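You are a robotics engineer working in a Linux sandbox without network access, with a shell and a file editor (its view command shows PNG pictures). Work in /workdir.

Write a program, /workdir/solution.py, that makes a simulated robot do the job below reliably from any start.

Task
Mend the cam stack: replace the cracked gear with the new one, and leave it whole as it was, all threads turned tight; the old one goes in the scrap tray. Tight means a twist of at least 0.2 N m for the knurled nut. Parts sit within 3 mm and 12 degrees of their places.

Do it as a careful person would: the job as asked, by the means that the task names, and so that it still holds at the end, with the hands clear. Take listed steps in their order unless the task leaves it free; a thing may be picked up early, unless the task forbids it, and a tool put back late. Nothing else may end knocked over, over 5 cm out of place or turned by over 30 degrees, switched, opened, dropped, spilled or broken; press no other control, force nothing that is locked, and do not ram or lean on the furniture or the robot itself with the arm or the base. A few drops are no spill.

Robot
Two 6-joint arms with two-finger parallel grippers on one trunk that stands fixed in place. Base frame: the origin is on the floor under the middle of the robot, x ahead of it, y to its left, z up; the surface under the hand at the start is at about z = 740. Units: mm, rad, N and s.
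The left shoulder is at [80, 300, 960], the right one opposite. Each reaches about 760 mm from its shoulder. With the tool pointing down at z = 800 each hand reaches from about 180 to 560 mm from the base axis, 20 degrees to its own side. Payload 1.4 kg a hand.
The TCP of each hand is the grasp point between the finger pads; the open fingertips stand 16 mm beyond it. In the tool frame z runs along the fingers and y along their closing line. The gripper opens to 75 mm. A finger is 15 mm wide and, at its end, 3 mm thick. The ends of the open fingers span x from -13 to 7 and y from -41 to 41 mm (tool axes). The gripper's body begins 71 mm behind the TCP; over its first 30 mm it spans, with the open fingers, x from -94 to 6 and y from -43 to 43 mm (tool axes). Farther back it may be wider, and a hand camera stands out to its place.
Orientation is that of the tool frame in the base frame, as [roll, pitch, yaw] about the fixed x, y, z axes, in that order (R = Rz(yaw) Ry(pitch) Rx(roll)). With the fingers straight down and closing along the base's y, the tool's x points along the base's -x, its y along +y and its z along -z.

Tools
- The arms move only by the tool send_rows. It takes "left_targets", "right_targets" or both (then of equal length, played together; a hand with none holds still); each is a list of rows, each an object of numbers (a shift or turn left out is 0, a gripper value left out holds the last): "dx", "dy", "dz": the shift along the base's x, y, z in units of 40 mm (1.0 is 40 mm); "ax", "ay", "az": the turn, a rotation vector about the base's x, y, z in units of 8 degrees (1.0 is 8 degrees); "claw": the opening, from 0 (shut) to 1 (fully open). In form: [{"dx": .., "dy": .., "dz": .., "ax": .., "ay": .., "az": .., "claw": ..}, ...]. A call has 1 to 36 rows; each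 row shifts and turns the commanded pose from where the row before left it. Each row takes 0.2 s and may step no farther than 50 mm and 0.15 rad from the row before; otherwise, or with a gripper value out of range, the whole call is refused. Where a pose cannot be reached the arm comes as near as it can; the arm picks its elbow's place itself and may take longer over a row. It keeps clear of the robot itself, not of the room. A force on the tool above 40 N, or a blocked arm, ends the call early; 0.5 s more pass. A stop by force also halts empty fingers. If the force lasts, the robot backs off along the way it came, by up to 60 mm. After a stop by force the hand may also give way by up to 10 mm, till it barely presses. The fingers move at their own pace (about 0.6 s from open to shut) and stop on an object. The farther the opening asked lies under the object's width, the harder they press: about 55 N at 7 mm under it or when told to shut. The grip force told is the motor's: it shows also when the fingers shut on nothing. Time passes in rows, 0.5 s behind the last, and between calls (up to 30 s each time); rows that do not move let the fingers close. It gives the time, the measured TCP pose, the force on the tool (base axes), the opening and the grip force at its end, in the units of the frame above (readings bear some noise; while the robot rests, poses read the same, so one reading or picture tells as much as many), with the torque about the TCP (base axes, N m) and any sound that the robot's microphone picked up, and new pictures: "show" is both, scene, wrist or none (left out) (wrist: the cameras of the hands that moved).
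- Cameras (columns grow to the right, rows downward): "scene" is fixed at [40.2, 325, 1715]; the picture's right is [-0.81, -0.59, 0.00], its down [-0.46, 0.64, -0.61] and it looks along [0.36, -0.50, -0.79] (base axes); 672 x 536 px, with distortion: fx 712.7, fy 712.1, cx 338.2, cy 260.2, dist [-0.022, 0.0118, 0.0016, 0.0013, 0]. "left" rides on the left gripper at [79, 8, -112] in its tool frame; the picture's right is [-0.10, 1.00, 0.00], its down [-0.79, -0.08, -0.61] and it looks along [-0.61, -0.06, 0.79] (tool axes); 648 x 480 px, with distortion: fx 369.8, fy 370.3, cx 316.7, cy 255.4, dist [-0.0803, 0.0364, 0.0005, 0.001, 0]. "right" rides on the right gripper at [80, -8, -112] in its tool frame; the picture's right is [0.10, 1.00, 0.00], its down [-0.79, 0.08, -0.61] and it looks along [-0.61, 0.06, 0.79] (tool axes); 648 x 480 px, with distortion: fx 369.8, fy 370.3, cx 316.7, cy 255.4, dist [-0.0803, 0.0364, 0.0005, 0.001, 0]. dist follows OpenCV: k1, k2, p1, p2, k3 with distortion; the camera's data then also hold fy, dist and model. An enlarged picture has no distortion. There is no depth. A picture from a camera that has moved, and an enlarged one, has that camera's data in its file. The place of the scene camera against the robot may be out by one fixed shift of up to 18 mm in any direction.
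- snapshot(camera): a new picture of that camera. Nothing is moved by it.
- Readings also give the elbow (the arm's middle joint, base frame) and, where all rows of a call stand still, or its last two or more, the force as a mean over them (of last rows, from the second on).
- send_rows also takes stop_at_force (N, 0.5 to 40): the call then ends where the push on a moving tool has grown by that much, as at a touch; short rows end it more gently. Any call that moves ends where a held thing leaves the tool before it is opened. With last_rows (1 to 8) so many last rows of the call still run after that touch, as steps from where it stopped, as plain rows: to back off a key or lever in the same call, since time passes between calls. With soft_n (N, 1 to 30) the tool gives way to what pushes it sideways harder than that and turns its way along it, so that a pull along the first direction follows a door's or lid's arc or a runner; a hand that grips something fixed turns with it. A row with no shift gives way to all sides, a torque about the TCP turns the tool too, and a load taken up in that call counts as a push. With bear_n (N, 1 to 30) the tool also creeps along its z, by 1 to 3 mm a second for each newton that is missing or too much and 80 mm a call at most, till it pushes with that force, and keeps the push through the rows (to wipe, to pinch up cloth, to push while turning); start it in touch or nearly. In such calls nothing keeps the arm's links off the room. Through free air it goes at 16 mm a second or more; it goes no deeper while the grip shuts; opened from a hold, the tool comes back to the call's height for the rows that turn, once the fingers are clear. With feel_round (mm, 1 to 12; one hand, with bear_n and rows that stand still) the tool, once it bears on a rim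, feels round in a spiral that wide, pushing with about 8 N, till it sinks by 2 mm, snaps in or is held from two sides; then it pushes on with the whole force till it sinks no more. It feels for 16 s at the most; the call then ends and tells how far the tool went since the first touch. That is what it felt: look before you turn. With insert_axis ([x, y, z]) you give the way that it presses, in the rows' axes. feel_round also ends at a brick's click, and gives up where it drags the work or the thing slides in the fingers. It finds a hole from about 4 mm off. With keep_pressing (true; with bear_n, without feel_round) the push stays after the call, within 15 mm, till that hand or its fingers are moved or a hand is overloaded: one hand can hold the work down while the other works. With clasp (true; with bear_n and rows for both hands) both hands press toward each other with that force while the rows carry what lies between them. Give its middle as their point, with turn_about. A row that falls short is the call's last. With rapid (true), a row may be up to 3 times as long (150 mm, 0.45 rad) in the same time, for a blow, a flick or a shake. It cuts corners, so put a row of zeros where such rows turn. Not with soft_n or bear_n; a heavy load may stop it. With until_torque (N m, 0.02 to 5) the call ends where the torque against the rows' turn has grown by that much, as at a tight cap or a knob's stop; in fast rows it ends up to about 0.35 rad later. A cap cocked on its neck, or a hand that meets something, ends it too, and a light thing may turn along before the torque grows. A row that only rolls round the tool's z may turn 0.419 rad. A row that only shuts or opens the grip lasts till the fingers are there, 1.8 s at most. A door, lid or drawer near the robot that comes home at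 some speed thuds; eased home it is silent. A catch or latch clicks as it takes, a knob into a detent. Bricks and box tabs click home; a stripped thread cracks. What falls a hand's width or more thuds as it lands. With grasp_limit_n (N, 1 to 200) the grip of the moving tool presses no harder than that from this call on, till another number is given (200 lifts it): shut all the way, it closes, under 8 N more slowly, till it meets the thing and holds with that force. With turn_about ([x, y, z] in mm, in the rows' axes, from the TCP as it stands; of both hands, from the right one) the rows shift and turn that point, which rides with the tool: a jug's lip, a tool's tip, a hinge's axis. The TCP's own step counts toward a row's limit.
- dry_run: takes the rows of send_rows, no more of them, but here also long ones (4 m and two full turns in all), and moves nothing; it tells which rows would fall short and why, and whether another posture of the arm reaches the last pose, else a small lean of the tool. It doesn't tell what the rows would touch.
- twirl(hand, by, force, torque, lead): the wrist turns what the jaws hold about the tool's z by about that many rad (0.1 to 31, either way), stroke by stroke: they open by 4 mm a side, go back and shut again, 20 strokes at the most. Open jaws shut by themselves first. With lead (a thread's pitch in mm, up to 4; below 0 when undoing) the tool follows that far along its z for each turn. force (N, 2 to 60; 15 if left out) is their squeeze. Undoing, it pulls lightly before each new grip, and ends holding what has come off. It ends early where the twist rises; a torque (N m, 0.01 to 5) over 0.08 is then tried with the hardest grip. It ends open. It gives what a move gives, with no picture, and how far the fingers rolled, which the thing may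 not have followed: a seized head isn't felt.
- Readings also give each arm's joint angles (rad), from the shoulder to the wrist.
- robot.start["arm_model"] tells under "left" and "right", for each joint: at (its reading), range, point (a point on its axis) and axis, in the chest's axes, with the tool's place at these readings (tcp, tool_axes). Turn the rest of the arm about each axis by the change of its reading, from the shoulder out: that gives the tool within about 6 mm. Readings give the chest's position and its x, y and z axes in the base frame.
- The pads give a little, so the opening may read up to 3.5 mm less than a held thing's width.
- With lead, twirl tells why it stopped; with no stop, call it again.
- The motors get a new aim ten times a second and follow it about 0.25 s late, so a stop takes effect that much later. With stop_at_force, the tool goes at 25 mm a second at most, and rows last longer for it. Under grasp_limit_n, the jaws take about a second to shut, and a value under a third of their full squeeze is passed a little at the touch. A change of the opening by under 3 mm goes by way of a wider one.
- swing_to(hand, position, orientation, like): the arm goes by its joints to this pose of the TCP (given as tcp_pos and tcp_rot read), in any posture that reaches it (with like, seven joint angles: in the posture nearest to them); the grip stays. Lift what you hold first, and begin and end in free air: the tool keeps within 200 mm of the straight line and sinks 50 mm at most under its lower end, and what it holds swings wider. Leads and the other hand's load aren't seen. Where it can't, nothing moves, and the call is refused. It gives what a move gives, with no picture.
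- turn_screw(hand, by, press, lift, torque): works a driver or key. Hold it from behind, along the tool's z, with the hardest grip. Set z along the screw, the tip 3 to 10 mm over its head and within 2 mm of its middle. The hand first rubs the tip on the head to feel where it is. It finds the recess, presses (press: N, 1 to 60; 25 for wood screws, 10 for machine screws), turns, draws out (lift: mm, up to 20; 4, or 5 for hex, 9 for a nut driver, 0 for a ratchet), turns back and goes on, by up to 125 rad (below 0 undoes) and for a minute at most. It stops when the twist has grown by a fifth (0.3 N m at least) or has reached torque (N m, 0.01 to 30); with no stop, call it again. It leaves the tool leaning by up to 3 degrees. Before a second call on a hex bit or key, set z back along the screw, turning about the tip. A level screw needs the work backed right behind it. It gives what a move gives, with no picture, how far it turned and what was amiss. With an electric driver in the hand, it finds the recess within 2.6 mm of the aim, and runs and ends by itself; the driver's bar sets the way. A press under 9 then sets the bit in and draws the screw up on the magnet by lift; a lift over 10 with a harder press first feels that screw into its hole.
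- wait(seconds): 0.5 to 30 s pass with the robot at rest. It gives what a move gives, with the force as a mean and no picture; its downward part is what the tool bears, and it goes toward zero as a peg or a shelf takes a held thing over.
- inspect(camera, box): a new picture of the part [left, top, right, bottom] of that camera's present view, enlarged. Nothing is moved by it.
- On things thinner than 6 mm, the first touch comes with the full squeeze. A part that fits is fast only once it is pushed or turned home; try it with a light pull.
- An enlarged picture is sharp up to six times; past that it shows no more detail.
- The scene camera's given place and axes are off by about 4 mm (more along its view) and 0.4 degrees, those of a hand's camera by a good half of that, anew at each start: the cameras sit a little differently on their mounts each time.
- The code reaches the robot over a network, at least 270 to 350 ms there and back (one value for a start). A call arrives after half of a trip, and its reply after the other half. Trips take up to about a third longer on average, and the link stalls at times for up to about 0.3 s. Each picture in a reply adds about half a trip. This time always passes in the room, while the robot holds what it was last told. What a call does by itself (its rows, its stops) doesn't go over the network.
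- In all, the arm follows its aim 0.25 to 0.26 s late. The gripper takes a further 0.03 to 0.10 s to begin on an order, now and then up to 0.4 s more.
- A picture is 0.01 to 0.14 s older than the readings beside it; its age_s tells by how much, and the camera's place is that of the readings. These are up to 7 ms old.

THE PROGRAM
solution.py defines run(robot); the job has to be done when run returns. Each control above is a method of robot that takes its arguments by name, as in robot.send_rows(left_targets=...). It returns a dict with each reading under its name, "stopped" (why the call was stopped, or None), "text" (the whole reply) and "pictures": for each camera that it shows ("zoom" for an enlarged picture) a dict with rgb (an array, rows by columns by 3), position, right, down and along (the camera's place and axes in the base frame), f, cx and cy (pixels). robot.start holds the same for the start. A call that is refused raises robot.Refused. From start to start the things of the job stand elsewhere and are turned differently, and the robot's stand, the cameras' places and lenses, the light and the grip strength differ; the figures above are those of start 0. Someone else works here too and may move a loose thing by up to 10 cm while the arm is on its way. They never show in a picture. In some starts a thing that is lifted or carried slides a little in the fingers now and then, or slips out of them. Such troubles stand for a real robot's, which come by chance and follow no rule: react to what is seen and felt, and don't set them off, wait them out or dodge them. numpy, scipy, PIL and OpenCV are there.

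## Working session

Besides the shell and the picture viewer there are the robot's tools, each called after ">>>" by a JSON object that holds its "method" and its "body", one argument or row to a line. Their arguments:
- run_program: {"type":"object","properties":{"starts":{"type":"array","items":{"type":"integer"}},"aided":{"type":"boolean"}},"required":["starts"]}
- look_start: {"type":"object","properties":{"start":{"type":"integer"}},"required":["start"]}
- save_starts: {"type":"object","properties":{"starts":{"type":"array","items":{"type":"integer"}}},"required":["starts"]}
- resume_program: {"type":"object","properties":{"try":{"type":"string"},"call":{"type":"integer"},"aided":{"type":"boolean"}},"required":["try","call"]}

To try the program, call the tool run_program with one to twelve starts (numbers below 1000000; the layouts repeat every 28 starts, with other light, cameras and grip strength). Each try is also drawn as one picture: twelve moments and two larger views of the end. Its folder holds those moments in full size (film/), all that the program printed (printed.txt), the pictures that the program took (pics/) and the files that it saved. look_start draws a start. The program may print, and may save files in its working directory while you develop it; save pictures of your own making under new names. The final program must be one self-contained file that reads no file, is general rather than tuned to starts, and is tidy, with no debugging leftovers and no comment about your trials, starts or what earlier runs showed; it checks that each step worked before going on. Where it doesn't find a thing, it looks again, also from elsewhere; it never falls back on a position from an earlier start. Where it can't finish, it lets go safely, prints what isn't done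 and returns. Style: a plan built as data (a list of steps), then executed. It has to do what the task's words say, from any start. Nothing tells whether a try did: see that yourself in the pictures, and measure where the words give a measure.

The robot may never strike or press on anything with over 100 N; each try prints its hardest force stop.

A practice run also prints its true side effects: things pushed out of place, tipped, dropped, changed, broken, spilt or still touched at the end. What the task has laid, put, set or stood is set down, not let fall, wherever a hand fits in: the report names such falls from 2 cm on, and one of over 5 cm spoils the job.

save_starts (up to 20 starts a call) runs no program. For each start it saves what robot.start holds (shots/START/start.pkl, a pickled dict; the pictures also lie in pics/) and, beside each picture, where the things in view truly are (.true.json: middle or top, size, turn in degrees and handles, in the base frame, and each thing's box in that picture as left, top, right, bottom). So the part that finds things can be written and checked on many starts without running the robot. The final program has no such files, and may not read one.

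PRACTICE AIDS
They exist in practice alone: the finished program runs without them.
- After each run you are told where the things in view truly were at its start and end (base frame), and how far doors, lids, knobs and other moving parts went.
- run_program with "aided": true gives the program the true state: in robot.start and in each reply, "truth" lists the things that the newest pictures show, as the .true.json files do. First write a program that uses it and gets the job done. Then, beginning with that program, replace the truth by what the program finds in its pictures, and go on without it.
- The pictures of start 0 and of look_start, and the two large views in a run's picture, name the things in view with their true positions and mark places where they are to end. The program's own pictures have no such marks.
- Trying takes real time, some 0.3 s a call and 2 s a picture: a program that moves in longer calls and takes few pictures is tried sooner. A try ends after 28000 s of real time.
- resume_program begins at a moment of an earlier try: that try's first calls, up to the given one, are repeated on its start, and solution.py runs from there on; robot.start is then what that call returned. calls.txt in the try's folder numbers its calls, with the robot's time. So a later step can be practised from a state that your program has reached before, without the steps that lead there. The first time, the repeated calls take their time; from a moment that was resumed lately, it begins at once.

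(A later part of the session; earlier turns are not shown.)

```bash
cd /workdir; ls; cat mk.sh; wc -l src/*.py; cat dev/harness.py
```

```text
D.npy
__pycache__
dev
e1.py
e2.py
e3.py
e4.py
e5.py
e6.py
e7.py
e8.py
e9.py
ed.py
j1.py
j2.py
j3.py
mk.sh
mont.py
o.png
pics
runs
shots
solution.py
src
src_018
src_022
src_025
src_029
src_031
src_035
src_038
st.sh
start0
summ.py
t.py
t10.py
t11.py
t12.py
t13.py
t14.py
t15.py
t16.py
t17.py
t18.py
t19.py
t2.py
t20.py
t21.py
t22.py
t23.py
t24.py
t3.py
t30.py
t31.py
t32.py
t33.py
t34.py
t35.py
t36.py
t37.py
t38.py
t39.py
t4.py
t40.py
t41.py
t42.py
t43.py
t44.py
t45.py
t46.py
t47.py
t5.py
t50.py
t51.py
t52.py
t53.py
t54.py
t6.py
t7.py
t8.py
t9.py
tmp
tmp.png
v1.py
v2.py
v3.py
v4.py
#!/bin/bash
# mk.sh final | mk.sh STOP [run step]
cd /workdir
if [ "$1" = final ]; then cat src/*.py > solution.py; exit; fi
(cat src/*.py dev/harness.py; echo "STOP=${1:-99}"
if [ -n "$2" ]; then l=$(grep -a "^$3 " runs/$2/state.txt | tail -1); echo "STATE='$(echo $l | cut -d' ' -f3)'"; echo "resume at log index $(echo $l | cut -d' ' -f2)" >&2; else echo "STATE=None"; fi; [ -f dev/extra.py ] && cat dev/extra.py ) > solution.py
python3 -m py_compile solution.py
  124 src/a_geo.py
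  111 src/b_parts.py
  347 src/c_vision.py
  180 src/d_arm.py
  792 src/e_job.py
 1554 total


# ================================================================ dev harness
import pickle, time, io, base64, sys, types, traceback, contextlib, zlib
np.set_printoptions(precision=2, suppress=True, linewidth=220)
LOG = []
DEV = dict(truth=None, c=None, pic=0, t0=time.time(), time=0)
SHAPES = {s.name: s for s in (*CAMS, OLD_GEAR, NEW_GEAR, PLATE, NUT, TRAY)}
def _e(X): return '%s %s' % (X[:3, 3].round(1), Rotation.from_matrix(X[:3, :3]).as_euler('xyz', degrees=True).round(1))
def _h(T): return 'tip %s h %.1f lean %.1f' % (apply(T, TIP).round(1), heading_of(T), np.degrees(np.arccos(-T[2, 2])))
class Rec:
    def __init__(s, robot):
        s.r = robot; s.start = robot.start; s.Refused = robot.Refused; s._log('start', {}, robot.start)
    def _log(s, name, kw, r):
        d = {k: v for k, v in r.items() if k != 'pictures' and not k.startswith('left_')}
        d['pictures'] = {c: {k: v for k, v in p.items() if k != 'rgb'} for c, p in r.get('pictures', {}).items()}
        for c, p in r.get('pictures', {}).items():
            if c == HAND or c == 'zoom': cv2.imwrite('i%04d.png' % len(LOG), p['rgb'][:, :, ::-1]); DEV['pic'] = len(LOG)
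        if r.get('truth'): DEV['truth'] = r['truth']
        DEV['time'] = r.get('time', DEV['time'])
        if DEV['c'] is None and r.get('truth'):
            DEV['c'] = np.array([t for t in r['truth'] if t['name'] == 'cracked gear'][0]['centre']) * [1, 1, 0]
        LOG.append(dict(name=name, kw=kw, r=d, wall=time.time()))
        if 'out of reach' in r.get('text', ''): print('!!!!! OUT OF REACH', r['text'][:300])
    def __getattr__(s, name):
        def f(**kw):
            r = getattr(s.r, name)(**kw); s._log(name, kw, r); return r
        return f
def _wrap(owner, name, after):
    f = getattr(owner, name) if isinstance(owner, type) else owner[name]
    def g(*a, **k):
        r = f(*a, **k); after(r, *a, **k); return r
    setattr(owner, name, g) if isinstance(owner, type) else owner.__setitem__(name, g)
def _send(r, arm, way, **o):
    gap = next((w for w in way if np.isscalar(w)), None)
    x = LOG[-1]['r']
    print('  %d t%.0f send n%d %s %s -> %s lead %s gap %.1f F %s Mz %.2f %s' % (len(LOG) - 1, DEV['time'], len(LOG[-1]['kw'].get(HAND + '_targets', [])), '' if gap is None else 'claw %.0f' % gap, o or '', _h(arm.tool()),
          (arm.aim[:3, 3] - arm.read[:3, 3]).round(1), arm.gap, np.round(x[HAND + '_ft_force']), arm.twist, r or ''))
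_wrap(Arm, 'send', _send)
def _view(r, arm):
    LOG[-1]['cam'] = r.T; LOG[-1]['tool'] = arm.tool(); LOG[-1]['gap'] = arm.gap; LOG[-1]['balance'] = arm.balance; print('  %d look' % (len(LOG) - 1))
_wrap(Arm, 'view', _view)
_learn = Arm.learn
def learn(arm, view, fit, X, spread, trusted=False):
    a = arm.tool(); y = offset(X, fit.X); _learn(arm, view, fit, X, spread, trusted); b = arm.tool()
    print('       learn%s y %s %s n %d share %.2f tip moved %s %s' % (' base' if trusted else '', y[:3].round(1), np.degrees(y[3:5]).round(1), fit.count, fit.share, (apply(b, TIP) - apply(a, TIP)).round(1), 'REJECTED' if np.allclose(a, b, atol=1e-9) else ''))
Arm.learn = learn
def _spot(r, view, shape, X, reach, turned): DEV['spot'] = r[1]; reach >= 40 and print('     wide', shape.name, _e(r[0]), '%.2f' % r[1])
_wrap(globals(), 'spot_part', _spot)
def _fit(r, *a): DEV['fit'] = r
_wrap(globals(), 'fit_part', _fit)
def _base(r, *a): (r.count > 10 and (r.count <= 25 or r.share <= .45)) and print('       weak base', r.count, '%.2f' % r.share)
_wrap(globals(), 'fit_base', _base)
_wrap(globals(), 'spot_base', lambda r, *a: print('     spot base', r[0][:2, 3], '%.2f' % r[1]))
def _lies(r, *a):
    t = [t for t in DEV['truth'] or [] if t['name'] == 'knurled nut']; LOG[-1]['lies'] = a[1]
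    print('     lies', *('%.2f tilt %.0f az %.0f;' % (s, tilt_of(X), np.degrees(np.arctan2(X[1, 2], X[0, 2]))) for s, X in sorted(r, key=lambda o: -o[0])[:4]), 'up %.2f down %.2f' % (r[0][0], r[1][0]),
          t and DEV['c'] is not None and 'TRUE tilt %s off %s' % (t[0]['tilt'], (apply(max(r, key=lambda o: o[0])[1], (0, 0, -7.5)) + DEV['c'] - t[0]['centre']).round(1)))
_wrap(globals(), 'lies_of_nut', _lies)
_wrap(globals(), 'spot_nut', lambda r, *a: print('     wide nut', r[0][:2, 3], '%.2f' % r[1]))
_wrap(globals(), 'is_free', lambda r, v, X, R: print('     free', X[:2, 3], r))
def _truth(shape, X):
    if not DEV['truth'] or DEV['c'] is None: return ''
    name = 'pattern cam' if shape in CAMS else 'scrap' if shape is TRAY else shape.name
    ts = [t for t in DEV['truth'] if t['name'] == name]
    if not ts: return ''
    if shape is TRAY: return 'TRUE off %s yaw %.0f' % ((X[:2, 3] - ts[0]['top'][:2] + DEV['c'][:2]).round(1), wrap(2 * (yaw_of(X) - ts[0]['yaw'])) / 2)
    m = apply(X, (0, 0, -shape.height / 2)) + DEV['c']; t = min(ts, key=lambda t: norm(m - t['centre']))
    return 'TRUE off %s yaw %.0f tilt %s' % ((m - t['centre']).round(1), wrap(yaw_of(X) - t['yaw'] - 90), t['tilt'])
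def _measure(r, job, view, shape, X, spread, *a):
    f = DEV.pop('fit', None); LOG[-1].setdefault('measures', []).append((shape.name, X, spread, a, r))
    kind = {HELD: 'held', RESTING: 'rest', THREADED: 'thr', CLIMBING: 'climb'}.get(tuple(spread), 'other')
    print('     %s %s spot %.2f %s %s' % (shape.name, kind, DEV['spot'], '' if f is None else 'n %d share %.2f' % (f.count, f.share), 'NONE at ' + _e(X) if r is None else _e(r) + ' d ' + str((r[:3, 3] - X[:3, 3]).round(1)) + ' ' + _truth(shape, r)))
_wrap(Job, 'measure', _measure)
class _P(pickle.Pickler):
    def persistent_id(s, o):
        if isinstance(o, Shape): return o.name
        if isinstance(o, Rec): return 'robot'
        if isinstance(o, type) and o.__name__ in ('Job', 'Arm', 'Part', 'Links'): return o.__name__
    def reducer_override(s, o):
        if isinstance(o, (_Job, Arm, Part, Links)): return object.__new__, (type(o),), o.__dict__
        return NotImplemented
def _dump(job, k):
    b = io.BytesIO(); _P(b, 2).dump((job, k, DEV['c']))
    print(k, len(LOG) - 1, base64.b64encode(zlib.compress(b.getvalue())).decode(), file=open('state.txt', 'a'))
def _load(robot):
    class U(pickle.Unpickler):
        def persistent_load(s, n): return robot if n == 'robot' else SHAPES.get(n) or globals()[n]
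    return U(io.BytesIO(zlib.decompress(base64.b64decode(STATE)))).load()
_attempt, _run, _plan, _Job = attempt, run, plan, Job
def _tr():
    t = DEV['truth'] or []
    xs = sorted([x for x in t if x['name'] in ('knurled nut', 'pressure plate', 'pattern cam', 'new gear', 'cracked gear') and norm(np.array(x['centre'][:2]) - DEV['c'][:2]) < 10], key=lambda x: -x['centre'][2])
    return ' '.join('%d' % x['yaw'] for x in xs) + ' xyz ' + ' '.join('%d,%d,%d' % tuple(np.array(x['centre']) - DEV['c']) for x in xs[:4])
_wrap(Job, 'stroke', lambda r, *a, **k: print('     S', _tr()))
_wrap(Job, 'check_stack', lambda r, job: print('CHECK', job.askew, '%.1f' % yaw_of(DEV['fit'].X), _tr()))
_wrap(Job, 'tighten', lambda r, *a, **k: print('TIGHT', _tr()))
def attempt(job, name, step, *a):
    names = [s[0] for s in _plan(job)]; k = names.index(name) if name in names else -1
    print('=== %d %s  call %d t %.0f wall %.0f' % (k, name, len(LOG) - 1, DEV['time'], time.time() - DEV['t0'])); _dump(job, k); pickle.dump(LOG, open('log.pkl', 'wb'))
    if k == STOP: raise SystemExit
    return _attempt(job, name, step, *a)
def run(robot):
    global Job, plan
    with open('out.txt', 'w', buffering=1) as fh, contextlib.redirect_stdout(fh):
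        try:
            robot = Rec(robot)
            if STATE:
                job, k, DEV['c'] = _load(robot)
                k = k if 0 <= k < 25 else 23; job.askew = False; job.arm.note(robot.start)
                Job = lambda robot: job; plan = lambda job: _plan(job)[k:]
                _run(robot)
            else: _run(robot)
        except SystemExit: pass
        except Exception: traceback.print_exc(file=fh)
        print('END t %.0f wall %.0f' % (DEV['time'], time.time() - DEV['t0'])); pickle.dump(LOG, open('log.pkl', 'wb'))
    for l in open('out.txt'):
        if not l.startswith((' ', '===')): print(l.rstrip())
_wrap(Part, 'held_well', lambda r, p, d: print('     DEPTH %.1f' % d, p.shape.name, 'shaft' if p.on_shaft else 'mat', r))
_wrap(Job, 'ease_round', lambda r, *a, **k: print('     E', r, _tr()))
```

```bash
cd /workdir; cat src/e_job.py
```

```text
# ---------------------------------------------------------------- the job

WORLD = np.eye(4)
HEADING, STEEP = -35, 33
HEADINGS = range(-100, 150, 5)
LEANS = (-33, 41)
HOVER = TABLE + 50
IDLE_PLACE = np.array([300.0, 340.0, 1030.0])
SQUEEZE, HARDEST = 35, 200
TIGHT, SLIPPING = 0.38, 0.3     # N m at the wrist: enough at once, and enough if weak fingers slip at it for long
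# How well a thing's pose is known: mm along x, y and z, then rad about them.
RESTING = (30, 30, 0.3, 0.005, 0.005, 1)
THREADED = (0.4, 0.4, 0.3, 0.005, 0.005, 1)
CLIMBING = (0.25, 0.25, 3, 0.01, 0.01, 1)
PERCHED = (3, 3, 0.3, 0.02, 0.02, 1)
HELD = (0.4, 0.4, 1, 0.015, 0.015, 1)
SPOTS = sorted(((x, y) for x in range(-204, 69, 17) for y in range(-229, 170, 17)),
               key=lambda p: np.hypot(p[0] + 68, p[1] + 110))
SIGHTINGS = [((-70, 0, 940), 0, 5), ((-20, 20, 905), -45, 10), ((-10, -20, 905), 70, 8), ((0, 0, 900), 110, 10)]
LOOKOUTS = [(x, y, heading) for x in (-200, -100, 10) for y, heading in ((-190, -15), (90, 15))]


@dataclass(eq=False)
class Part:
    """A thing of the job: what it may be, the height of its top on the stack, and where it was last seen."""
    shapes: list
    seat: float = None
    X: np.ndarray = None
    lost: bool = False
    upturned: bool = False

    @property
    def shape(self):
        return self.shapes[0]

    @property
    def on_shaft(self):
        return not self.lost and np.hypot(*self.X[:2, 3]) < 8

    @property
    def depth(self):
        """How far down its wall the fingertips go."""
        return 9 if self.shape is NUT else min(0.53 * self.shape.height, 6.5)

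    def held_well(self, depth):
        """Deep enough to hold; on the stack, not so deep that the next cam would come along."""
        return 2.7 < depth < self.shape.height - (2.6 if self.on_shaft and self.shape in CAMS else 0.5)

    @property
    def opening(self):
        return 2 * self.shape.radius + 15


def shaft(above):
    """The bodies of what sticks out of a part whose top is at this height."""
    pieces = ((SHOULDER, tube(6.4, above, SHOULDER)), (KEY_TOP, box((-9.3, -5), (-2.3, 2.3), (above + 1, KEY_TOP))),
              (STUD_TOP - 1, tube(4.3, max(above, SHOULDER), STUD_TOP)))
    return [body for top, body in pieces if above < top]


def less_shaft(view, X):
    return view.without(WORLD, shaft(X[2, 3] if np.hypot(*X[:2, 3]) < 8 else BOSS))


def spare_stud(T):
    """T, or so much higher that the gripper's underside stays off the stud."""
    return raised(T, max(0, UNDERSIDE + 2 - apply(inv(T), (0, 0, STUD_TOP))[2]))


def clearance(points, X, half, radius, top, wall=np.inf):
    """How far the points keep from an upright block with round corners, which is hollow if it has a wall."""
    P = apply(inv(X), points)
    d = abs(P[:, :2]) - half
    outside = norm(np.maximum(d, 0), axis=1) + np.minimum(d.max(1), 0) - radius
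    return np.max([outside, -wall - outside, P[:, 2] - top], axis=0).min()


def stack_hides(X, T):
    """Whether the stack stands between X and the camera of the hand at T."""
    line = np.linspace(X[:3, 3], apply(T, MOUNT[:3, 3]), 20)
    return ((norm(line[:, :2], axis=1) < 45) & (line[:, 2] < STUD_TOP + 15)).any()


def about(A, B, mm, degrees):
    d = offset(A, B)
    return norm(d[:3]) < mm and norm(d[3:]) < rad(degrees)


class Job:
    def __init__(self, robot):
        self.arm = Arm(robot)
        stacked = lambda shapes, seat: Part(list(shapes), seat, flat(0, 0, seat))
        self.old, self.plate, self.nut = stacked([OLD_GEAR], 790), stacked([PLATE], 858), stacked([NUT], 872.5)
        self.cams = [stacked(CAMS, seat) for seat in range(800, 851, 10)]
        self.new, self.tray = Part([NEW_GEAR], 790, WORLD, True), Part([TRAY], None, WORLD, True)
        self.parts = [self.old, self.new, *self.cams, self.plate, self.nut, self.tray]
        self.held = self.grip = None
        self.lean, self.askew = 10, False

    # ------------------------------------------------------------ seeing

    def top(self):
        return max((p for p in self.parts if p.on_shaft and p is not self.held), key=lambda p: p.X[2, 3], default=None)

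    def placed(self, skip=None):
        """The things known to lie on the table."""
        return [p for p in self.parts if not (p.lost or p.on_shaft or p is self.held or p is skip)]

    def measure(self, view, shape, X, spread, reach=8, turned=None):
        """Where a thing is that should be at X to within spread, or None. What stands still also teaches the arm."""
        view = less_shaft(view, X)
        guess, score = spot_part(view, shape, X, reach, turned or shape.swing)
        if score < 0.27:
            return None
        if shape is TRAY:
            return guess
        fit = fit_part(view, shape, guess)
        loose = spread in (HELD, RESTING)
        if fit.share < 0.45 or fit.count < 55 or not (loose or about(X, fit.X, 7, 180)):
            return None
        X = X @ flat(0, 0, 0, yaw_of(inv(X) @ fit.X))
        if spread is not HELD:
            self.arm.learn(view, fit, X, spread)
        return blend(X, spread, fit, loose)

    def less_stack(self, view):
        top = self.top()
        return view.without(WORLD, [tube(26, BASE_TOP + 10, top.X[2, 3] if top else BOSS), *shaft(BOSS), *WORM])

    def sight_base(self, view, reach=0):
        X = flat(0, 0, BASE_TOP)
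        guess, score = spot_base(view, X, reach) if reach else (X, 1)
        fit = fit_base(view if reach else self.less_stack(view), guess)
        if score > 0.2 and fit.count > 25 and fit.share > 0.45:
            self.arm.learn(view, fit, X, np.r_[[0.2] * 3, [0.001] * 3], trusted=True)
            return True

    def sight(self):
        """Look, and correct the grip and the arm by what shows. Returns the view less the hand and its load."""
        view = self.arm.view()
        if self.held:
            shape, X = self.held.shape, self.arm.tool() @ self.grip
            seen = self.measure(view, shape, X, HELD)
            if seen is None:
                seen = self.measure(view, shape, X, HELD, 16, 180)
            if seen is not None:
                X, self.grip = seen, inv(self.arm.tool()) @ seen
            view = view.without(X, [shape.body])
        self.sight_base(view)
        return view

    def seen(self, view, part, guesses, spread, reach=8, turned=None):
        """Whether the part shows at the best of these poses. If so, note where, and for a cam, which one it is."""
        options = [(shape, X) for shape in part.shapes for X in guesses]
        shape, X = options[0]
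        if len(options) > 1:
            scores = [spot_part(less_shaft(view, X), shape, X, reach, turned or shape.swing)[1] for shape, X in options]
            shape, X = options[np.argmax(scores)]
            if len(part.shapes) > 1 and max(scores) < 0.48:
                return False
        X = self.measure(view, shape, X, spread, reach, turned)
        if X is not None:
            part.X, part.lost = X, False
            for cam in self.cams:
                cam.shapes = [other for other in cam.shapes if (other is shape) == (cam is part)]
        return X is not None

    def seen_again(self, view, part, turned=180):
        """Whether the part is still about where it was."""
        if not part.on_shaft:
            return self.seen(self.less_stack(view), part, [part.X], RESTING, 14, turned)
        if part.shape is not NUT and abs(part.X[2, 3] - part.seat) < 2:
            return self.seen(view, part, [flat(0, 0, part.seat)], THREADED)
        return self.seen(view, part, [flat(0, 0, part.X[2, 3], yaw_of(part.X))], CLIMBING)

    def seen_on_shaft(self, part):
        """Look for a part at every height where it can come to rest on the shaft."""
        self.travel(hand_at((0, 0, 900), HEADING, self.lean))
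        seat = min(part.seat - part.shape.height, THREAD_TOP)
        feet = [foot for foot in (seat, seat + 8, KEY_TOP, SHOULDER, THREAD_TOP, STUD_TOP) if foot >= seat]
        return self.seen(self.sight(), part, [flat(0, 0, foot + part.shape.height) for foot in feet], CLIMBING, 6, 180)

    def find(self, part):
        """Search from here, then from places ever farther from where the part was last."""
        shape, ruled_out = part.shape, [box((-300, 400), (KIT_BORDER + 40, 700), [TABLE])]
        part.lost = True
        if part.X[2, 3] > BOSS and np.hypot(*part.X[:2, 3]) < 40 and self.seen_on_shaft(part):
            return
        lookouts = sorted(LOOKOUTS, key=lambda p: np.hypot(p[0] + 40 - part.X[0, 3], p[1] - part.X[1, 3]))
        for lookout in (None, *lookouts):
            if lookout:
                self.travel(hand_at((*lookout[:2], 930), lookout[2], self.lean))
            known = [apply(p.X, p.shape.body) for p in self.placed(self.tray)]
            view = self.less_stack(self.sight()).without(WORLD, ruled_out + known * (part is self.nut))
            X = flat(*apply(view.T, (0, 0, 0.8 * (view.T[2, 3] - TABLE)))[:2], TABLE + shape.height)
            spots = [spot_nut(view, X, 200) if s is NUT else spot_part(view, s, X, 200, 180) for s in part.shapes]
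            X, score = max(spots, key=lambda spot: spot[1])
            if score > 0.35:
                if self.seen_lying(X) if part is self.nut else self.seen_close_up(part, X):
                    return
                ruled_out.append(apply(X, shape.body))
        raise Trouble(f"the {shape.name} is nowhere to be seen")

    def close_up(self, shape, X, heading, lean):
        """A look at what lies at X, from as near to that heading and lean as the hand can get; or None."""
        options = ((abs(h - heading) + 4 * abs(tilt - lean) + 50 * k, T)
                   for h in HEADINGS[::2] for tilt in (self.lean, 2, 22, 33, 39)
                   for k, T in enumerate(self.facing(hand_axes(h, tilt), shape, X)) if not stack_hides(X, T))
        T = self.choose(options)
        if T is not None:
            self.travel(T, None if self.held else OPEN)
            return self.less_stack(self.sight())

    def seen_close_up(self, part, X):
        view = self.close_up(part.shape, X, 0, self.lean)
        return view is not None and self.seen(view, part, [X], RESTING, 25, 180)

    def seen_lying(self, X):
        """Tell how the nut lies near X, from a flat look and a steep one."""
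        scores = 0
        for heading, lean in ((50, 39), (-30, 2)):
            view = self.close_up(NUT, X, heading, lean)
            if view is None:
                return False
            more, poses = zip(*lies_of_nut(view, X))
            scores += np.array(more)
        if scores.max() > 0.25:
            self.nut.X, self.nut.lost = poses[np.argmax(scores)], False
        return not self.nut.lost

    def facing(self, R, shape, X):
        """Poses of the hand with these axes, near to far, from which a thing at X shows just past the fingertips."""
        sight = (130 + 1.3 * shape.radius) * np.array([0, -0.42, 1])
        return [pose(X[:3, 3] - R @ apply(self.arm.mount, far * sight), R) for far in (1, 1.15, 1.35, 1.6, 1.9)]

    # ------------------------------------------------------------ moving

    def room(self, points, skip=None):
        """How far these points keep from the known things."""
        blocks = [(WORLD, (0, 0), 27, STUD_TOP), (flat(8, 0, 0), (45, 62), 0, BASE_TOP),
                  (flat(36, 0, 0), (9, 55), 0, POST_TOP)]
        for part in self.placed(skip):
            X, top = flat(*part.X[:2, 3], 0, yaw_of(part.X)), part.X[2, 3]
            blocks.append((X, TRAY.rim.max(0)[:2] - 8, 8, top, 3) if part is self.tray else
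                          (X, (0, 0), part.shape.radius, top))
        return min((points[:, 1] - RIGHT_BORDER).min(), *(clearance(points, *block) for block in blocks))

    def outline(self, gap):
        """Points on the hand, its camera and its load, in the tool's frame."""
        cuts = np.reshape(fingers(gap), (-1, 2, 2, 3))
        load = apply(self.grip, self.held.shape.body) if self.held else np.zeros((0, 3))
        return np.r_[np.linspace(cuts[:, 0], cuts[:, 1], 3).reshape(-1, 3), HAND_BODY, load]

    def choose(self, options, gap=OPEN, skip=None):
        """The cheapest of these (cost, pose) that the hand can take, or None. Want of room adds to the cost."""
        outline, best, least = self.outline(gap), None, np.inf
        for cost, T in sorted(options, key=lambda option: option[0]):
            if cost < least and self.arm.reaches(T):
                room = self.room(apply(T, outline), skip)
                cost += 20 * max(0, 7 - room)
                if room > 1 and cost < least:
                    best, least = T, cost
        return best

    def check(self, stopped):
        if self.held and self.arm.gap < 2 * self.held.shape.radius - 11:
            part, self.held = self.held, None
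            part.X, part.lost = self.arm.tool() @ self.grip, True
            raise Trouble(f"the {part.shape.name} slipped from the fingers")
        if stopped:
            raise Trouble(stopped)

    def travel(self, goal, gap=None):
        """Up, across at the least height that clears all things, and down; the fingers move while it is up."""
        arm = self.arm
        start, outline = arm.tool(), np.r_[self.outline(arm.gap), self.outline(gap or arm.gap)]
        outline = outline[outline[:, 2] > -180]
        for height in np.arange(HOVER, 960, 12):
            ends = [arm.eased(raised(T, max(0, height - tip_height(T)))) for T in (start, goal)]
            up, over = (arm.true(q, arm.x) for q in ends)
            count = int(max(norm(offset(up, over)[:3]) / 40, norm(offset(up, over)[3:]) / 0.13)) + 1
            if all(self.room(apply(arm.true(q, arm.x), outline)) > 7 for q in np.linspace(*ends, 4 * count + 1)):
                break
        rise = int(abs(up[2, 3] - start[2, 3]) / 30) + 1
        way = [arm.reading(between(start, up, (k + 1) / rise)) for k in range(rise)]
        self.check(arm.send(way + [arm.links.forward(q) for q in np.linspace(*ends, count + 1)[1:]]))
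        if gap and abs(gap - arm.gap) > 2:
            self.check(arm.send([gap]))
        self.check(arm.glide(arm.true(arm.eased(goal), arm.x), 25))

    def settle(self, goal, within=1.0, tries=3, step=8):
        """Go to the goal by the readings. Returns how far the hand stays off it."""
        for _ in range(tries):
            if norm(self.arm.miss(goal) * (1, 1, 0.8)) < within:
                break
            self.check(self.arm.glide(goal, step))
        return self.arm.miss(goal)

    def release(self):
        part, self.held = self.held, None
        part.X = self.arm.tool() @ self.grip
        self.check(self.arm.send([part.opening]))

    # ------------------------------------------------------------ taking and placing

    def grasp_for(self, part):
        """The hand's pose on a part, so that it will have the usual heading when the keyway faces the key."""
        yaw = yaw_of(part.X)
        X = flat(*part.X[:3, 3], yaw) if part.on_shaft else part.X

        def grasp(heading, lean):
            return X @ hand_at((0, 0, -part.depth), heading - yaw, lean)
< truncated lines 315-466 >
...SPOTS:
            if self.room(np.array([(x, y, TABLE)])) > 39 and all(np.hypot(x - u, y - v) > 50 for u, v in taken):
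                later = hand_at((x, y, TABLE + 5), HEADING, self.lean)
                if self.arm.reaches(later) and self.room(apply(later, self.outline(OPEN))) > 7:
                    yield x, y

    def park(self):
        """Set the held part down on a free spot of the mat, turned for an easy grip later."""
        wanted = heading_of(inv(self.grip)) if self.held is not self.nut else HEADING
        taken = []
        for x, y in self.free_spots(taken):
            spot = flat(x, y, TABLE)
            T = self.choose((abs(wrap(h - wanted)), self.held_at(x, y, TABLE, h)) for h in HEADINGS)
            if T is not None:
                if is_free(self.preview(T, NEW_GEAR, spot), spot, 35):
                    return self.set_down(self.held_at(x, y, TABLE, heading_of(T)), TABLE)
                taken.append((x, y))
        raise Trouble("there is no free spot on the mat")

    def into_tray(self):
        """The hand's pose that rests the held part in the tray: in the middle and level, if the arm reaches."""
        options = ((abs(h) + 4 * np.hypot(x, y) + 8 * abs(tilt),
                    self.held_at(*apply(self.tray.X, (x, y, 0))[:2], TRAY_FLOOR, h, tilt))
                   for x in (0, -18, 18) for y in (0, -10, 10) for tilt in (0, 4, 8, 12, -8, -16)
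                   for h in range(-60, 91, 15))
        return self.choose(options, self.held.opening)

    def in_tray(self, part):
        inside = TRAY.rim.max(0)[:2] - 20
        return not (part.lost or self.tray.lost) and (abs(apply(inv(self.tray.X), part.X[:3, 3])[:2]) < inside).all()

    def threading_pose(self, foot, yaw=0):
        """The hand's pose that holds the part on the shaft's axis with its foot at this height."""
        heading = heading_of(inv(self.grip)) if self.held is not self.nut else HEADING
        return self.held_at(0, 0, foot, heading + yaw)

    def grip_suits(self):
        T = self.threading_pose(STUD_TOP + 7)
        return abs(heading_of(T) - HEADING) < 27 and self.arm.reaches(T) and -T[2, 2] > np.cos(rad(25))

    def align(self, foot, yaw=0):
        """Bring the held part over the shaft's axis, by sight."""
        for _ in range(4):
            view, top = self.sight(), self.top()
            if top:
                self.seen_again(view, top)
            goal = self.threading_pose(foot, yaw)
            if norm(self.arm.miss(goal) * (1, 1, 0.3)) < 0.7 and about(goal, self.arm.tool(), 5, 2):
                break
            self.check(self.arm.glide(goal, 5))
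            self.settle(goal, 0.6)

    def lower_past(self, edge, foot):
        """Lower the held part's foot past an edge of the shaft. Returns the yaw at which it went."""
        part = self.held
        for yaw in (0, 0, 7, -7, 0, 14, -14) if edge == KEY_TOP else (0,) * 6:
            if self.settle(self.threading_pose(foot, yaw), 1.5, 2, 5)[2] > -3:
                return yaw
            view = self.arm.view()
            self.sight_base(view.without(self.arm.tool() @ self.grip, [part.shape.body]))
            X = self.arm.tool() @ self.grip
            if abs(X[2, 3] - part.shape.height - edge) < 2.5:
                X = self.measure(view, part.shape, raised(X, edge + part.shape.height - X[2, 3]), PERCHED)
                self.grip = self.grip if X is None else inv(self.arm.tool()) @ X
            self.settle(self.threading_pose(edge + 4), 1)
            self.align(edge + 3)
        self.draw_off()
        self.park()
        raise Trouble(f"the {part.shape.name} does not go onto the shaft")

    # ------------------------------------------------------------ turning the nut

    def sweep(self):
        """The lean, and the first and last heading, of the widest stroke about the stud."""
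        runs = []
        for lean in (8, 11, 5, 14):
            free = "".join("x" if all(self.arm.reaches(hand_at((0, 0, z), h, lean)) for z in (861, 879)) else " "
                           for h in HEADINGS)
            run = max(free.split(" "), key=len)
            first = HEADINGS[free.index(run)]
            runs.append((min(len(run), 34), -abs(lean - 8), lean, first, first + 5 * len(run) - 5))
        return max(runs)[2:]

    def close_on_nut(self, heading, lean, force):
        """Turn the open hand back to this heading, look at the nut and grip it."""
        arm, nut = self.arm, self.nut

        def grasp(heading, above=0):
            return hand_at((0, 0, max(nut.X[2, 3] - nut.depth, SHOULDER + 6.5) + above), heading, lean)

        if norm(arm.miss(grasp(heading_of(arm.tool())))) < 14:
            headings = np.linspace(heading_of(arm.tool()), heading, 11)
            self.check(arm.send([nut.opening, *(arm.reading(grasp(h, 3)) for h in headings)], rapid=True))
        else:
            self.travel(grasp(heading, nut.depth + 12), nut.opening)
        nut.lost = not self.seen_again(self.sight(), nut)
        if nut.lost:
            raise Trouble("the nut is not to be seen")
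        self.settle(grasp(heading), 1.5, 4)
        self.check(arm.shut(force))
        if abs(arm.gap - 25) > 4:
            raise Trouble("the fingers missed the nut")

    def stroke(self, first, last, lean, push, **options):
        """Turn the gripped nut from one heading to the other, following its thread."""
        arm = self.arm
        height = tip_height(arm.tool()) - push
        headings = np.linspace(first, last, int(abs(last - first) / (20 if options.get("rapid") else 8)) + 2)[1:]
        way = [hand_at((0, 0, height + PITCH * (h - first) / 360), h, lean) for h in headings]
        return arm.send([arm.reading(T) for T in way], **options)

    # ------------------------------------------------------------ the steps

    def make_room(self):
        """The other hand only has to keep out of the way."""
        robot = self.arm.robot
        shift = (IDLE_PLACE - robot.start[IDLE_HAND + "_tcp_pos"]) / 40 / 10
        reply = robot.send_rows(**{IDLE_HAND + "_targets": [dict(zip(("dx", "dy", "dz"), shift.tolist()))] * 10})
        if norm(IDLE_PLACE - reply[IDLE_HAND + "_tcp_pos"]) > 50:
            print("The idle hand did not get all the way aside.")

    def survey(self):
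        """Find the stack, and learn the arm's errors from several sides of it."""
        arm = self.arm
        for place in (None, (-60, 0), (-60, -120), (-60, 120), (-160, 0)):
            if place:
                self.travel(hand_at((*place, 960), 0, 15))
            if self.sight_base(arm.view(), 200):
                break
        else:
            raise Trouble("the stack is nowhere to be seen")
        count = 0
        for sighting in SIGHTINGS:
            self.travel(hand_at(*sighting))
            view = arm.view()
            count += bool(self.sight_base(view, 40)) + bool(self.sight_base(view))
            self.seen(view, self.nut, [flat(0, 0, self.nut.seat)], THREADED)
        if count < 5:
            raise Trouble("the stack's base is not to be seen")
        self.lean = next((lean for lean in (10, 13, 16) if arm.reaches(hand_at((0, 0, 892), HEADING, lean - 1))), 19)

    def unscrew(self):
        """Turn the nut up stroke by stroke; near the thread's end, pull lightly to feel whether it is free."""
        arm, nut = self.arm, self.nut
        if nut.lost:
            self.find(nut)
        if self.held or not nut.on_shaft:
            return
        lean, first, last = self.sweep()
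        for count in range(25):
            seated = nut.X[2, 3] < nut.seat + 1
            self.close_on_nut(first, lean, 35 if seated else 15)
            grip = inv(arm.tool()) @ nut.X
            self.stroke(first, last, lean, -1, **({"until_torque": 1.5} if seated else {"rapid": True}))
            nut.X = raised(nut.X, PITCH * (heading_of(arm.tool()) - first) / 360)
            if nut.X[2, 3] > THREAD_TOP + NUT.height - 2.5 or count > 15:
                height, aim = arm.tool()[2, 3], arm.aim
                arm.send([raised(aim, by) for by in (4, 8, 13)])
                if arm.tool()[2, 3] > height + 4 and arm.gap > 20:
                    self.held, self.grip = nut, grip
                    return self.draw_off()
                arm.send([aim])
        raise Trouble("the nut does not come off")

    def set_aside(self, part):
        self.take(part)
        self.park()

    def scrap(self, part):
        tray = self.tray
        if not self.held and self.in_tray(part):
            return
        self.take(part)
        for _ in range(4):
            if tray.lost:
                self.find(tray)
            X, T = tray.X, self.into_tray()
            if T is None:
                self.park()
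                raise Trouble("the tray is out of reach")
            tray.lost = not self.seen_again(self.preview(T, TRAY, X), tray)
            T = self.into_tray()
            if T is not None and not tray.lost and about(X, tray.X, 10, 20):
                self.set_down(T, TRAY_FLOOR)
                break
        if self.held or not self.in_tray(part):
            raise Trouble(f"the {part.shape.name} is not in the tray")

    def fit(self, part):
        """Thread a part onto the shaft and lower it to its seat; the nut, to the start of the thread."""
        seat = THREAD_TOP if part is self.nut else part.seat - part.shape.height
        for _ in range(4):
            self.take(part)
            if self.grip_suits() and not part.upturned:
                break
            self.park()
            if part.upturned:
                self.turn_cam_over(part)
        else:
            raise Trouble(f"no grip on the {part.shape.name} suits the shaft")
        self.travel(self.threading_pose(STUD_TOP + 9))
        self.align(STUD_TOP + 4)
        yaw = 0
        for edge in (STUD_TOP, SHOULDER, KEY_TOP):
            if edge > seat:
                yaw = self.lower_past(edge, max(edge - 6, seat))
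        self.settle(spare_stud(self.threading_pose(seat - 1, yaw)), 1.5, 2)
        self.release()
        self.check(self.arm.glide(raised(self.arm.tool(), 14)))
        part.X = flat(0, 0, seat + part.shape.height)
        if not self.seen(self.sight(), part, [part.X], CLIMBING) or abs(part.X[2, 3] - part.shape.height - seat) > 2:
            part.lost = True
            raise Trouble(f"the {part.shape.name} is not on its seat")

    def ease_round(self, last):
        """Turn the gripped nut on in small steps, never backward. Returns whether it came to stand fast."""
        arm, twists = self.arm, [0]
        while arm.gap > 20 and heading_of(arm.tool()) > last:
            step = 2 if arm.twist > TIGHT / 2 else 6
            aim = arm.true(arm.links.inverse(arm.aim), arm.x)
            self.check(arm.send([arm.reading(flat(0, 0, -PITCH * step / 360, -step) @ aim)]))
            twists.append(arm.twist)
            if arm.twist > TIGHT:
                self.check(arm.send([]))
            if arm.twist > TIGHT or min(twists[-6:]) > SLIPPING:
                return True
        return False

    def tighten(self):
        """Spin the nut down with a light grip; near the plate, turn it by feel."""
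        arm, nut = self.arm, self.nut
        if nut.lost:
            self.find(nut)
        if self.held or not nut.on_shaft:
            self.fit(nut)
        lean, last, first = self.sweep()
        for _ in range(30):
            near = nut.X[2, 3] < nut.seat + 0.5
            self.close_on_nut(first, lean, HARDEST if near else 12)
            if not near:
                self.stroke(first, last + 10, lean, 2, rapid=True)
            elif self.ease_round(last + 10):
                return self.check(arm.send([nut.opening]))
            nut.X = raised(nut.X, PITCH * (heading_of(arm.tool()) - first) / 360)
        raise Trouble("the nut does not get tight")

    def check_stack(self):
        """A nut that has dragged the plate round does not hold, and it leaves the top cams askew."""
        cam = self.cams[-1]
        self.travel(hand_at((0, 0, cam.seat + 17), HEADING, self.lean), cam.opening)
        view = self.sight().without(WORLD, [apply(flat(0, 0, p.seat), p.shape.body) for p in (self.plate, self.nut)])
        guess, _ = spot_part(view, cam.shape, flat(0, 0, cam.seat), 4, 24)
        fit = fit_part(view, cam.shape, flat(0, 0, cam.seat, yaw_of(guess)))
        if fit.count < 55:
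            raise Trouble("the top cam is not to be seen")
        self.askew = abs(yaw_of(fit.X)) > 9.5 or yaw_of(fit.X) < yaw_of(cam.X) - 4
        cam.X = flat(0, 0, cam.seat, yaw_of(fit.X))

    def withdraw(self):
        self.travel(hand_at((-150, -60, 930), 0, self.lean), OPEN)

    def recover(self):
        """After a trouble: empty fingers open, so that nothing is dragged along."""
        if not self.held:
            self.arm.send([68])


def strip(job):
    return [("unscrew the nut", job.unscrew),
            ("set the nut aside", job.set_aside, job.nut),
            ("set the pressure plate aside", job.set_aside, job.plate),
            *((f"set cam {k + 1} aside", job.set_aside, cam) for k, cam in reversed(list(enumerate(job.cams))))]


def build(job):
    return [*((f"fit cam {k + 1}", job.fit, cam) for k, cam in enumerate(job.cams)),
            ("fit the pressure plate", job.fit, job.plate),
            ("put the nut on", job.fit, job.nut),
            ("tighten the nut", job.tighten),
            ("check the stack", job.check_stack)]


def plan(job):
    """The steps in their order: (what it does, the method, its arguments)."""
    return [("move the other hand aside", job.make_room),
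            ("find the stack", job.survey),
            ("find the new gear", job.find, job.new),
            ("find the scrap tray", job.find, job.tray),
            *strip(job),
            ("scrap the cracked gear", job.scrap, job.old),
            ("fit the new gear", job.fit, job.new),
            *build(job)]


def attempt(job, name, step, *arguments):
    for _ in range(8):
        try:
            step(*arguments)
            return True
        except Trouble as trouble:
            print(f"{name}: {trouble}")
            job.recover()
    return False


def execute(job, steps):
    """Do the steps in their order. Returns the names of those that are not done."""
    for k, step in enumerate(steps):
        if not attempt(job, *step):
            return [name for name, *_ in steps[k:]]
    return []


def run(robot):
    job = Job(robot)
    undone = execute(job, plan(job))
    for _ in range(2):
        if job.askew and not undone:
            print("The cams were dragged askew, so the stack is built anew.")
            undone = execute(job, strip(job) + build(job))
    if job.held:
        attempt(job, "let go", job.park)
    attempt(job, "clear the hand", job.withdraw)
    if undone or job.askew:
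        print("Not done:", "; ".join(undone or ["set the cams straight under a tight nut"]))
    else:
        print("The cam stack is mended.")
```

```bash
cd /workdir; sed -n 305,472p src/e_job.py
```

```text
    # ------------------------------------------------------------ taking and placing

    def grasp_for(self, part):
        """The hand's pose on a part, so that it will have the usual heading when the keyway faces the key."""
        yaw = yaw_of(part.X)
        X = flat(*part.X[:3, 3], yaw) if part.on_shaft else part.X

        def grasp(heading, lean):
            return X @ hand_at((0, 0, -part.depth), heading - yaw, lean)

        if part.on_shaft:
            T = grasp(HEADING, self.lean)
            return spare_stud(grasp(0, STEEP) if part is self.old or T[2, 3] < spare_stud(T)[2, 3] - 2.5 else T)
        wanted = HEADING + (yaw if part is not self.nut else 0)
        usual = STEEP if part is self.old else self.lean
        options = ((abs(wrap(h - wanted)) + 4 * abs(lean - usual), grasp(h, lean))
                   for h in HEADINGS for lean in range(usual % 4, 42, 4))
        T = self.choose(options, part.opening, part)
        if T is None:
            raise Trouble(f"the hand cannot get at the {part.shape.name}")
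        return T

    def take(self, part):
        arm = self.arm
        if self.held is part:
            return
        looked = False
        for _ in range(7):
            if part.lost:
                self.find(part)
            if part is self.nut and tilt_of(part.X) > 30:
                self.turn_nut_over()
                continue
            T = self.grasp_for(part)
            hover = raised(T, part.depth + 14 if part.on_shaft else HOVER - TABLE - 10)
            if looked and about(hover, arm.tool(), 9, 12):
                break
            self.travel(hover, part.opening)
            view = self.sight()
            looked = self.seen_again(view, part)
            part.lost = not looked
            part.upturned = part.shape in CAMS and not part.on_shaft and arrow_contrast(view, part.X) < 0.35
        else:
            raise Trouble(f"the {part.shape.name} is not where it seemed to be")
        self.settle(T, 1.3, 5)
        self.check(arm.shut(SQUEEZE))
        if abs(arm.gap - 2 * part.shape.radius + 2) > 7:
            part.lost = True
            raise Trouble(f"the fingers missed the {part.shape.name}")
        self.seen_again(self.sight(), part, part.shape.swing)
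        if not part.held_well(-apply(inv(part.X) @ arm.tool(), TIP)[2]):
            raise Trouble(f"the fingers came to the wrong height on the {part.shape.name}")
        self.held, self.grip = part, inv(arm.tool()) @ part.X
        if part.on_shaft:
            self.draw_off()

    def turn_nut_over(self):
        """Grip the tumbled nut across its head and swing it as far toward upright as the hand can lean."""
        arm, nut = self.arm, self.nut
        tilt, facing = tilt_of(nut.X), np.degrees(np.arctan2(nut.X[1, 2], nut.X[0, 2]))
        ways = [(h, 1) for h in HEADINGS] + [(h, -1) for h in HEADINGS] if tilt > 150 else [
            (wrap(facing), 1), (wrap(facing + 180), -1)]

        def grasp(heading, lean):
            T = hand_at(apply(nut.X, (0, 0, -NUT.wall / 2)), heading, lean) @ flat(0, 0, 7)
            return raised(T, max(0, TABLE + 1.5 - apply(T, self.outline(nut.opening))[:, 2].min()))

        def swung(lean, way):
            return np.clip(lean + way * tilt, *LEANS)

        options = [(abs(h - 25) / 10 + max(lean, 0) / 3 - abs(swung(lean, way) - lean), grasp(h, lean), h, lean, way)
                   for h, way in ways for lean in np.linspace(*LEANS, 8)]
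        T = self.choose((option[:2] for option in options), nut.opening, nut)
        if T is None:
            raise Trouble("the hand cannot get at the tumbled nut")
        heading, lean, way = next(option[2:] for option in options if option[1] is T)
        self.travel(raised(T, 35), nut.opening)
        lies = lies_of_nut(self.less_stack(self.sight()), nut.X, 12)
        score, X = max(lies, key=lambda lie: lie[1][:3, 2] @ nut.X[:3, 2])
        nut.X = X if score > 0.04 else nut.X
        self.settle(grasp(heading, lean), 1.3, 4)
        nut.lost = True
        self.check(arm.shut(SQUEEZE))
        if abs(arm.gap - 25) > 4:
            raise Trouble("the fingers missed the tumbled nut")
        self.held, self.grip = nut, inv(arm.tool()) @ nut.X
        try:
            lowered = (raised(T, TABLE + 1 - apply(T, self.outline(arm.gap))[:, 2].min())
                       for spot, _ in zip(self.free_spots(), range(12))
                       for T in (hand_at((*spot, TABLE), h, swung(lean, way)) for h in HEADINGS[::3]))
            T = self.choose((abs(heading_of(T)) + k / 3, T) for k, T in enumerate(lowered))
            T = arm.tool() if T is None else T
            self.travel(raised(T, 20))
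            self.settle(T, 1.5, 2)
            self.release()
        finally:
            self.held = None
        self.check(arm.glide(raised(T, 45), 20))

    def turn_cam_over(self, cam):
        """Stand the upturned cam on its edge, grip it anew, and tip it on until it falls the right way up."""
        arm = self.arm

        def grasp(spot, height, heading, lean):
            return hand_at((*spot, TABLE + height), heading, lean) @ flat(-4, 0, 4)

        T = self.choose(((abs(h - 25), grasp(cam.X[:2, 3], 4, h, 45)) for h in HEADINGS), cam.opening, cam)
        cam.lost = True
        options = [(k + abs(h - 25) / 10, grasp(spot, 23, h, -42), spot, h)
                   for k, spot in zip(range(25), self.free_spots()) for h in HEADINGS[::3]]
        standing = self.choose((option[:2] for option in options), cam.opening)
        if T is None or standing is None:
            raise Trouble(f"there is no room to turn the {cam.shape.name} over")
        spot, heading = next(option[2:] for option in options if option[1] is standing)
        self.travel(raised(T, 35), cam.opening)
        for grip in (T, grasp(spot, 18, heading, 0)):
            self.settle(grip, 1.3, 3)
            self.check(arm.shut(SQUEEZE))
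            self.held, self.grip = cam, inv(arm.tool()) @ cam.X
            self.travel(raised(standing, 15)) if grip is T else self.check(None)
            self.settle(standing if grip is T else grasp(spot, 19, heading, -40), 1.5, 2)
            self.release()
        self.check(arm.glide(raised(standing, 45), 20))

    def draw_off(self):
        """Lift the held part off the shaft."""
        part, T = self.held, self.arm.tool()
        X = T @ self.grip
        goal = flat(-X[0, 3], -X[1, 3], STUD_TOP + 9 + part.shape.height - X[2, 3]) @ T
        self.check(self.arm.glide(goal, 9))
        if self.arm.miss(goal)[2] > 4 and self.settle(goal)[2] > 4:
            self.release()
            part.lost = True
            raise Trouble(f"the {part.shape.name} sticks on the shaft")

    def held_at(self, x, y, floor, heading, tilt=0):
        """The hand's pose, with that heading, that rests the part on this floor, level or tilted by more lean."""
        shape = self.held.shape
        X = flat(x, y, floor + shape.height + shape.radius * abs(np.sin(rad(tilt))), heading)
        return X @ pose(R=euler((0, -tilt, 0))) @ flat(0, 0, 0, -heading_of(inv(self.grip))) @ inv(self.grip)

    def preview(self, T, shape, X):
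        """Go where the camera sees past the load to X, with the hand turned as in T, and look."""
        views = self.facing(T[:3, :3], shape, X)
        T = self.choose(((50 * k, T) for k, T in enumerate(views)), self.arm.gap)
        self.travel(raised(views[-1], 40) if T is None else T)
        return self.less_stack(self.sight())

    def set_down(self, T, floor):
        part = self.held
        self.travel(raised(T, 25))
        if self.settle(raised(T, -1), 1.5, 2)[2] < -6:
            raise Trouble(f"the {part.shape.name} meets something")
        self.release()
        part.X = flat(*part.X[:2, 3], floor + part.shape.height, yaw_of(part.X))
        self.check(self.arm.glide(raised(T, 40), 20))
        part.lost = not self.seen_again(self.sight(), part)

    def free_spots(self, taken=()):
        """Places on the mat with room for a part, and for the hand that takes it up again."""
        for x, y in SPOTS:
            if self.room(np.array([(x, y, TABLE)])) > 39 and all(np.hypot(x - u, y - v) > 50 for u, v in taken):
                later = hand_at((x, y, TABLE + 5), HEADING, self.lean)
                if self.arm.reaches(later) and self.room(apply(later, self.outline(OPEN))) > 7:
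                    yield x, y

    def park(self):
```

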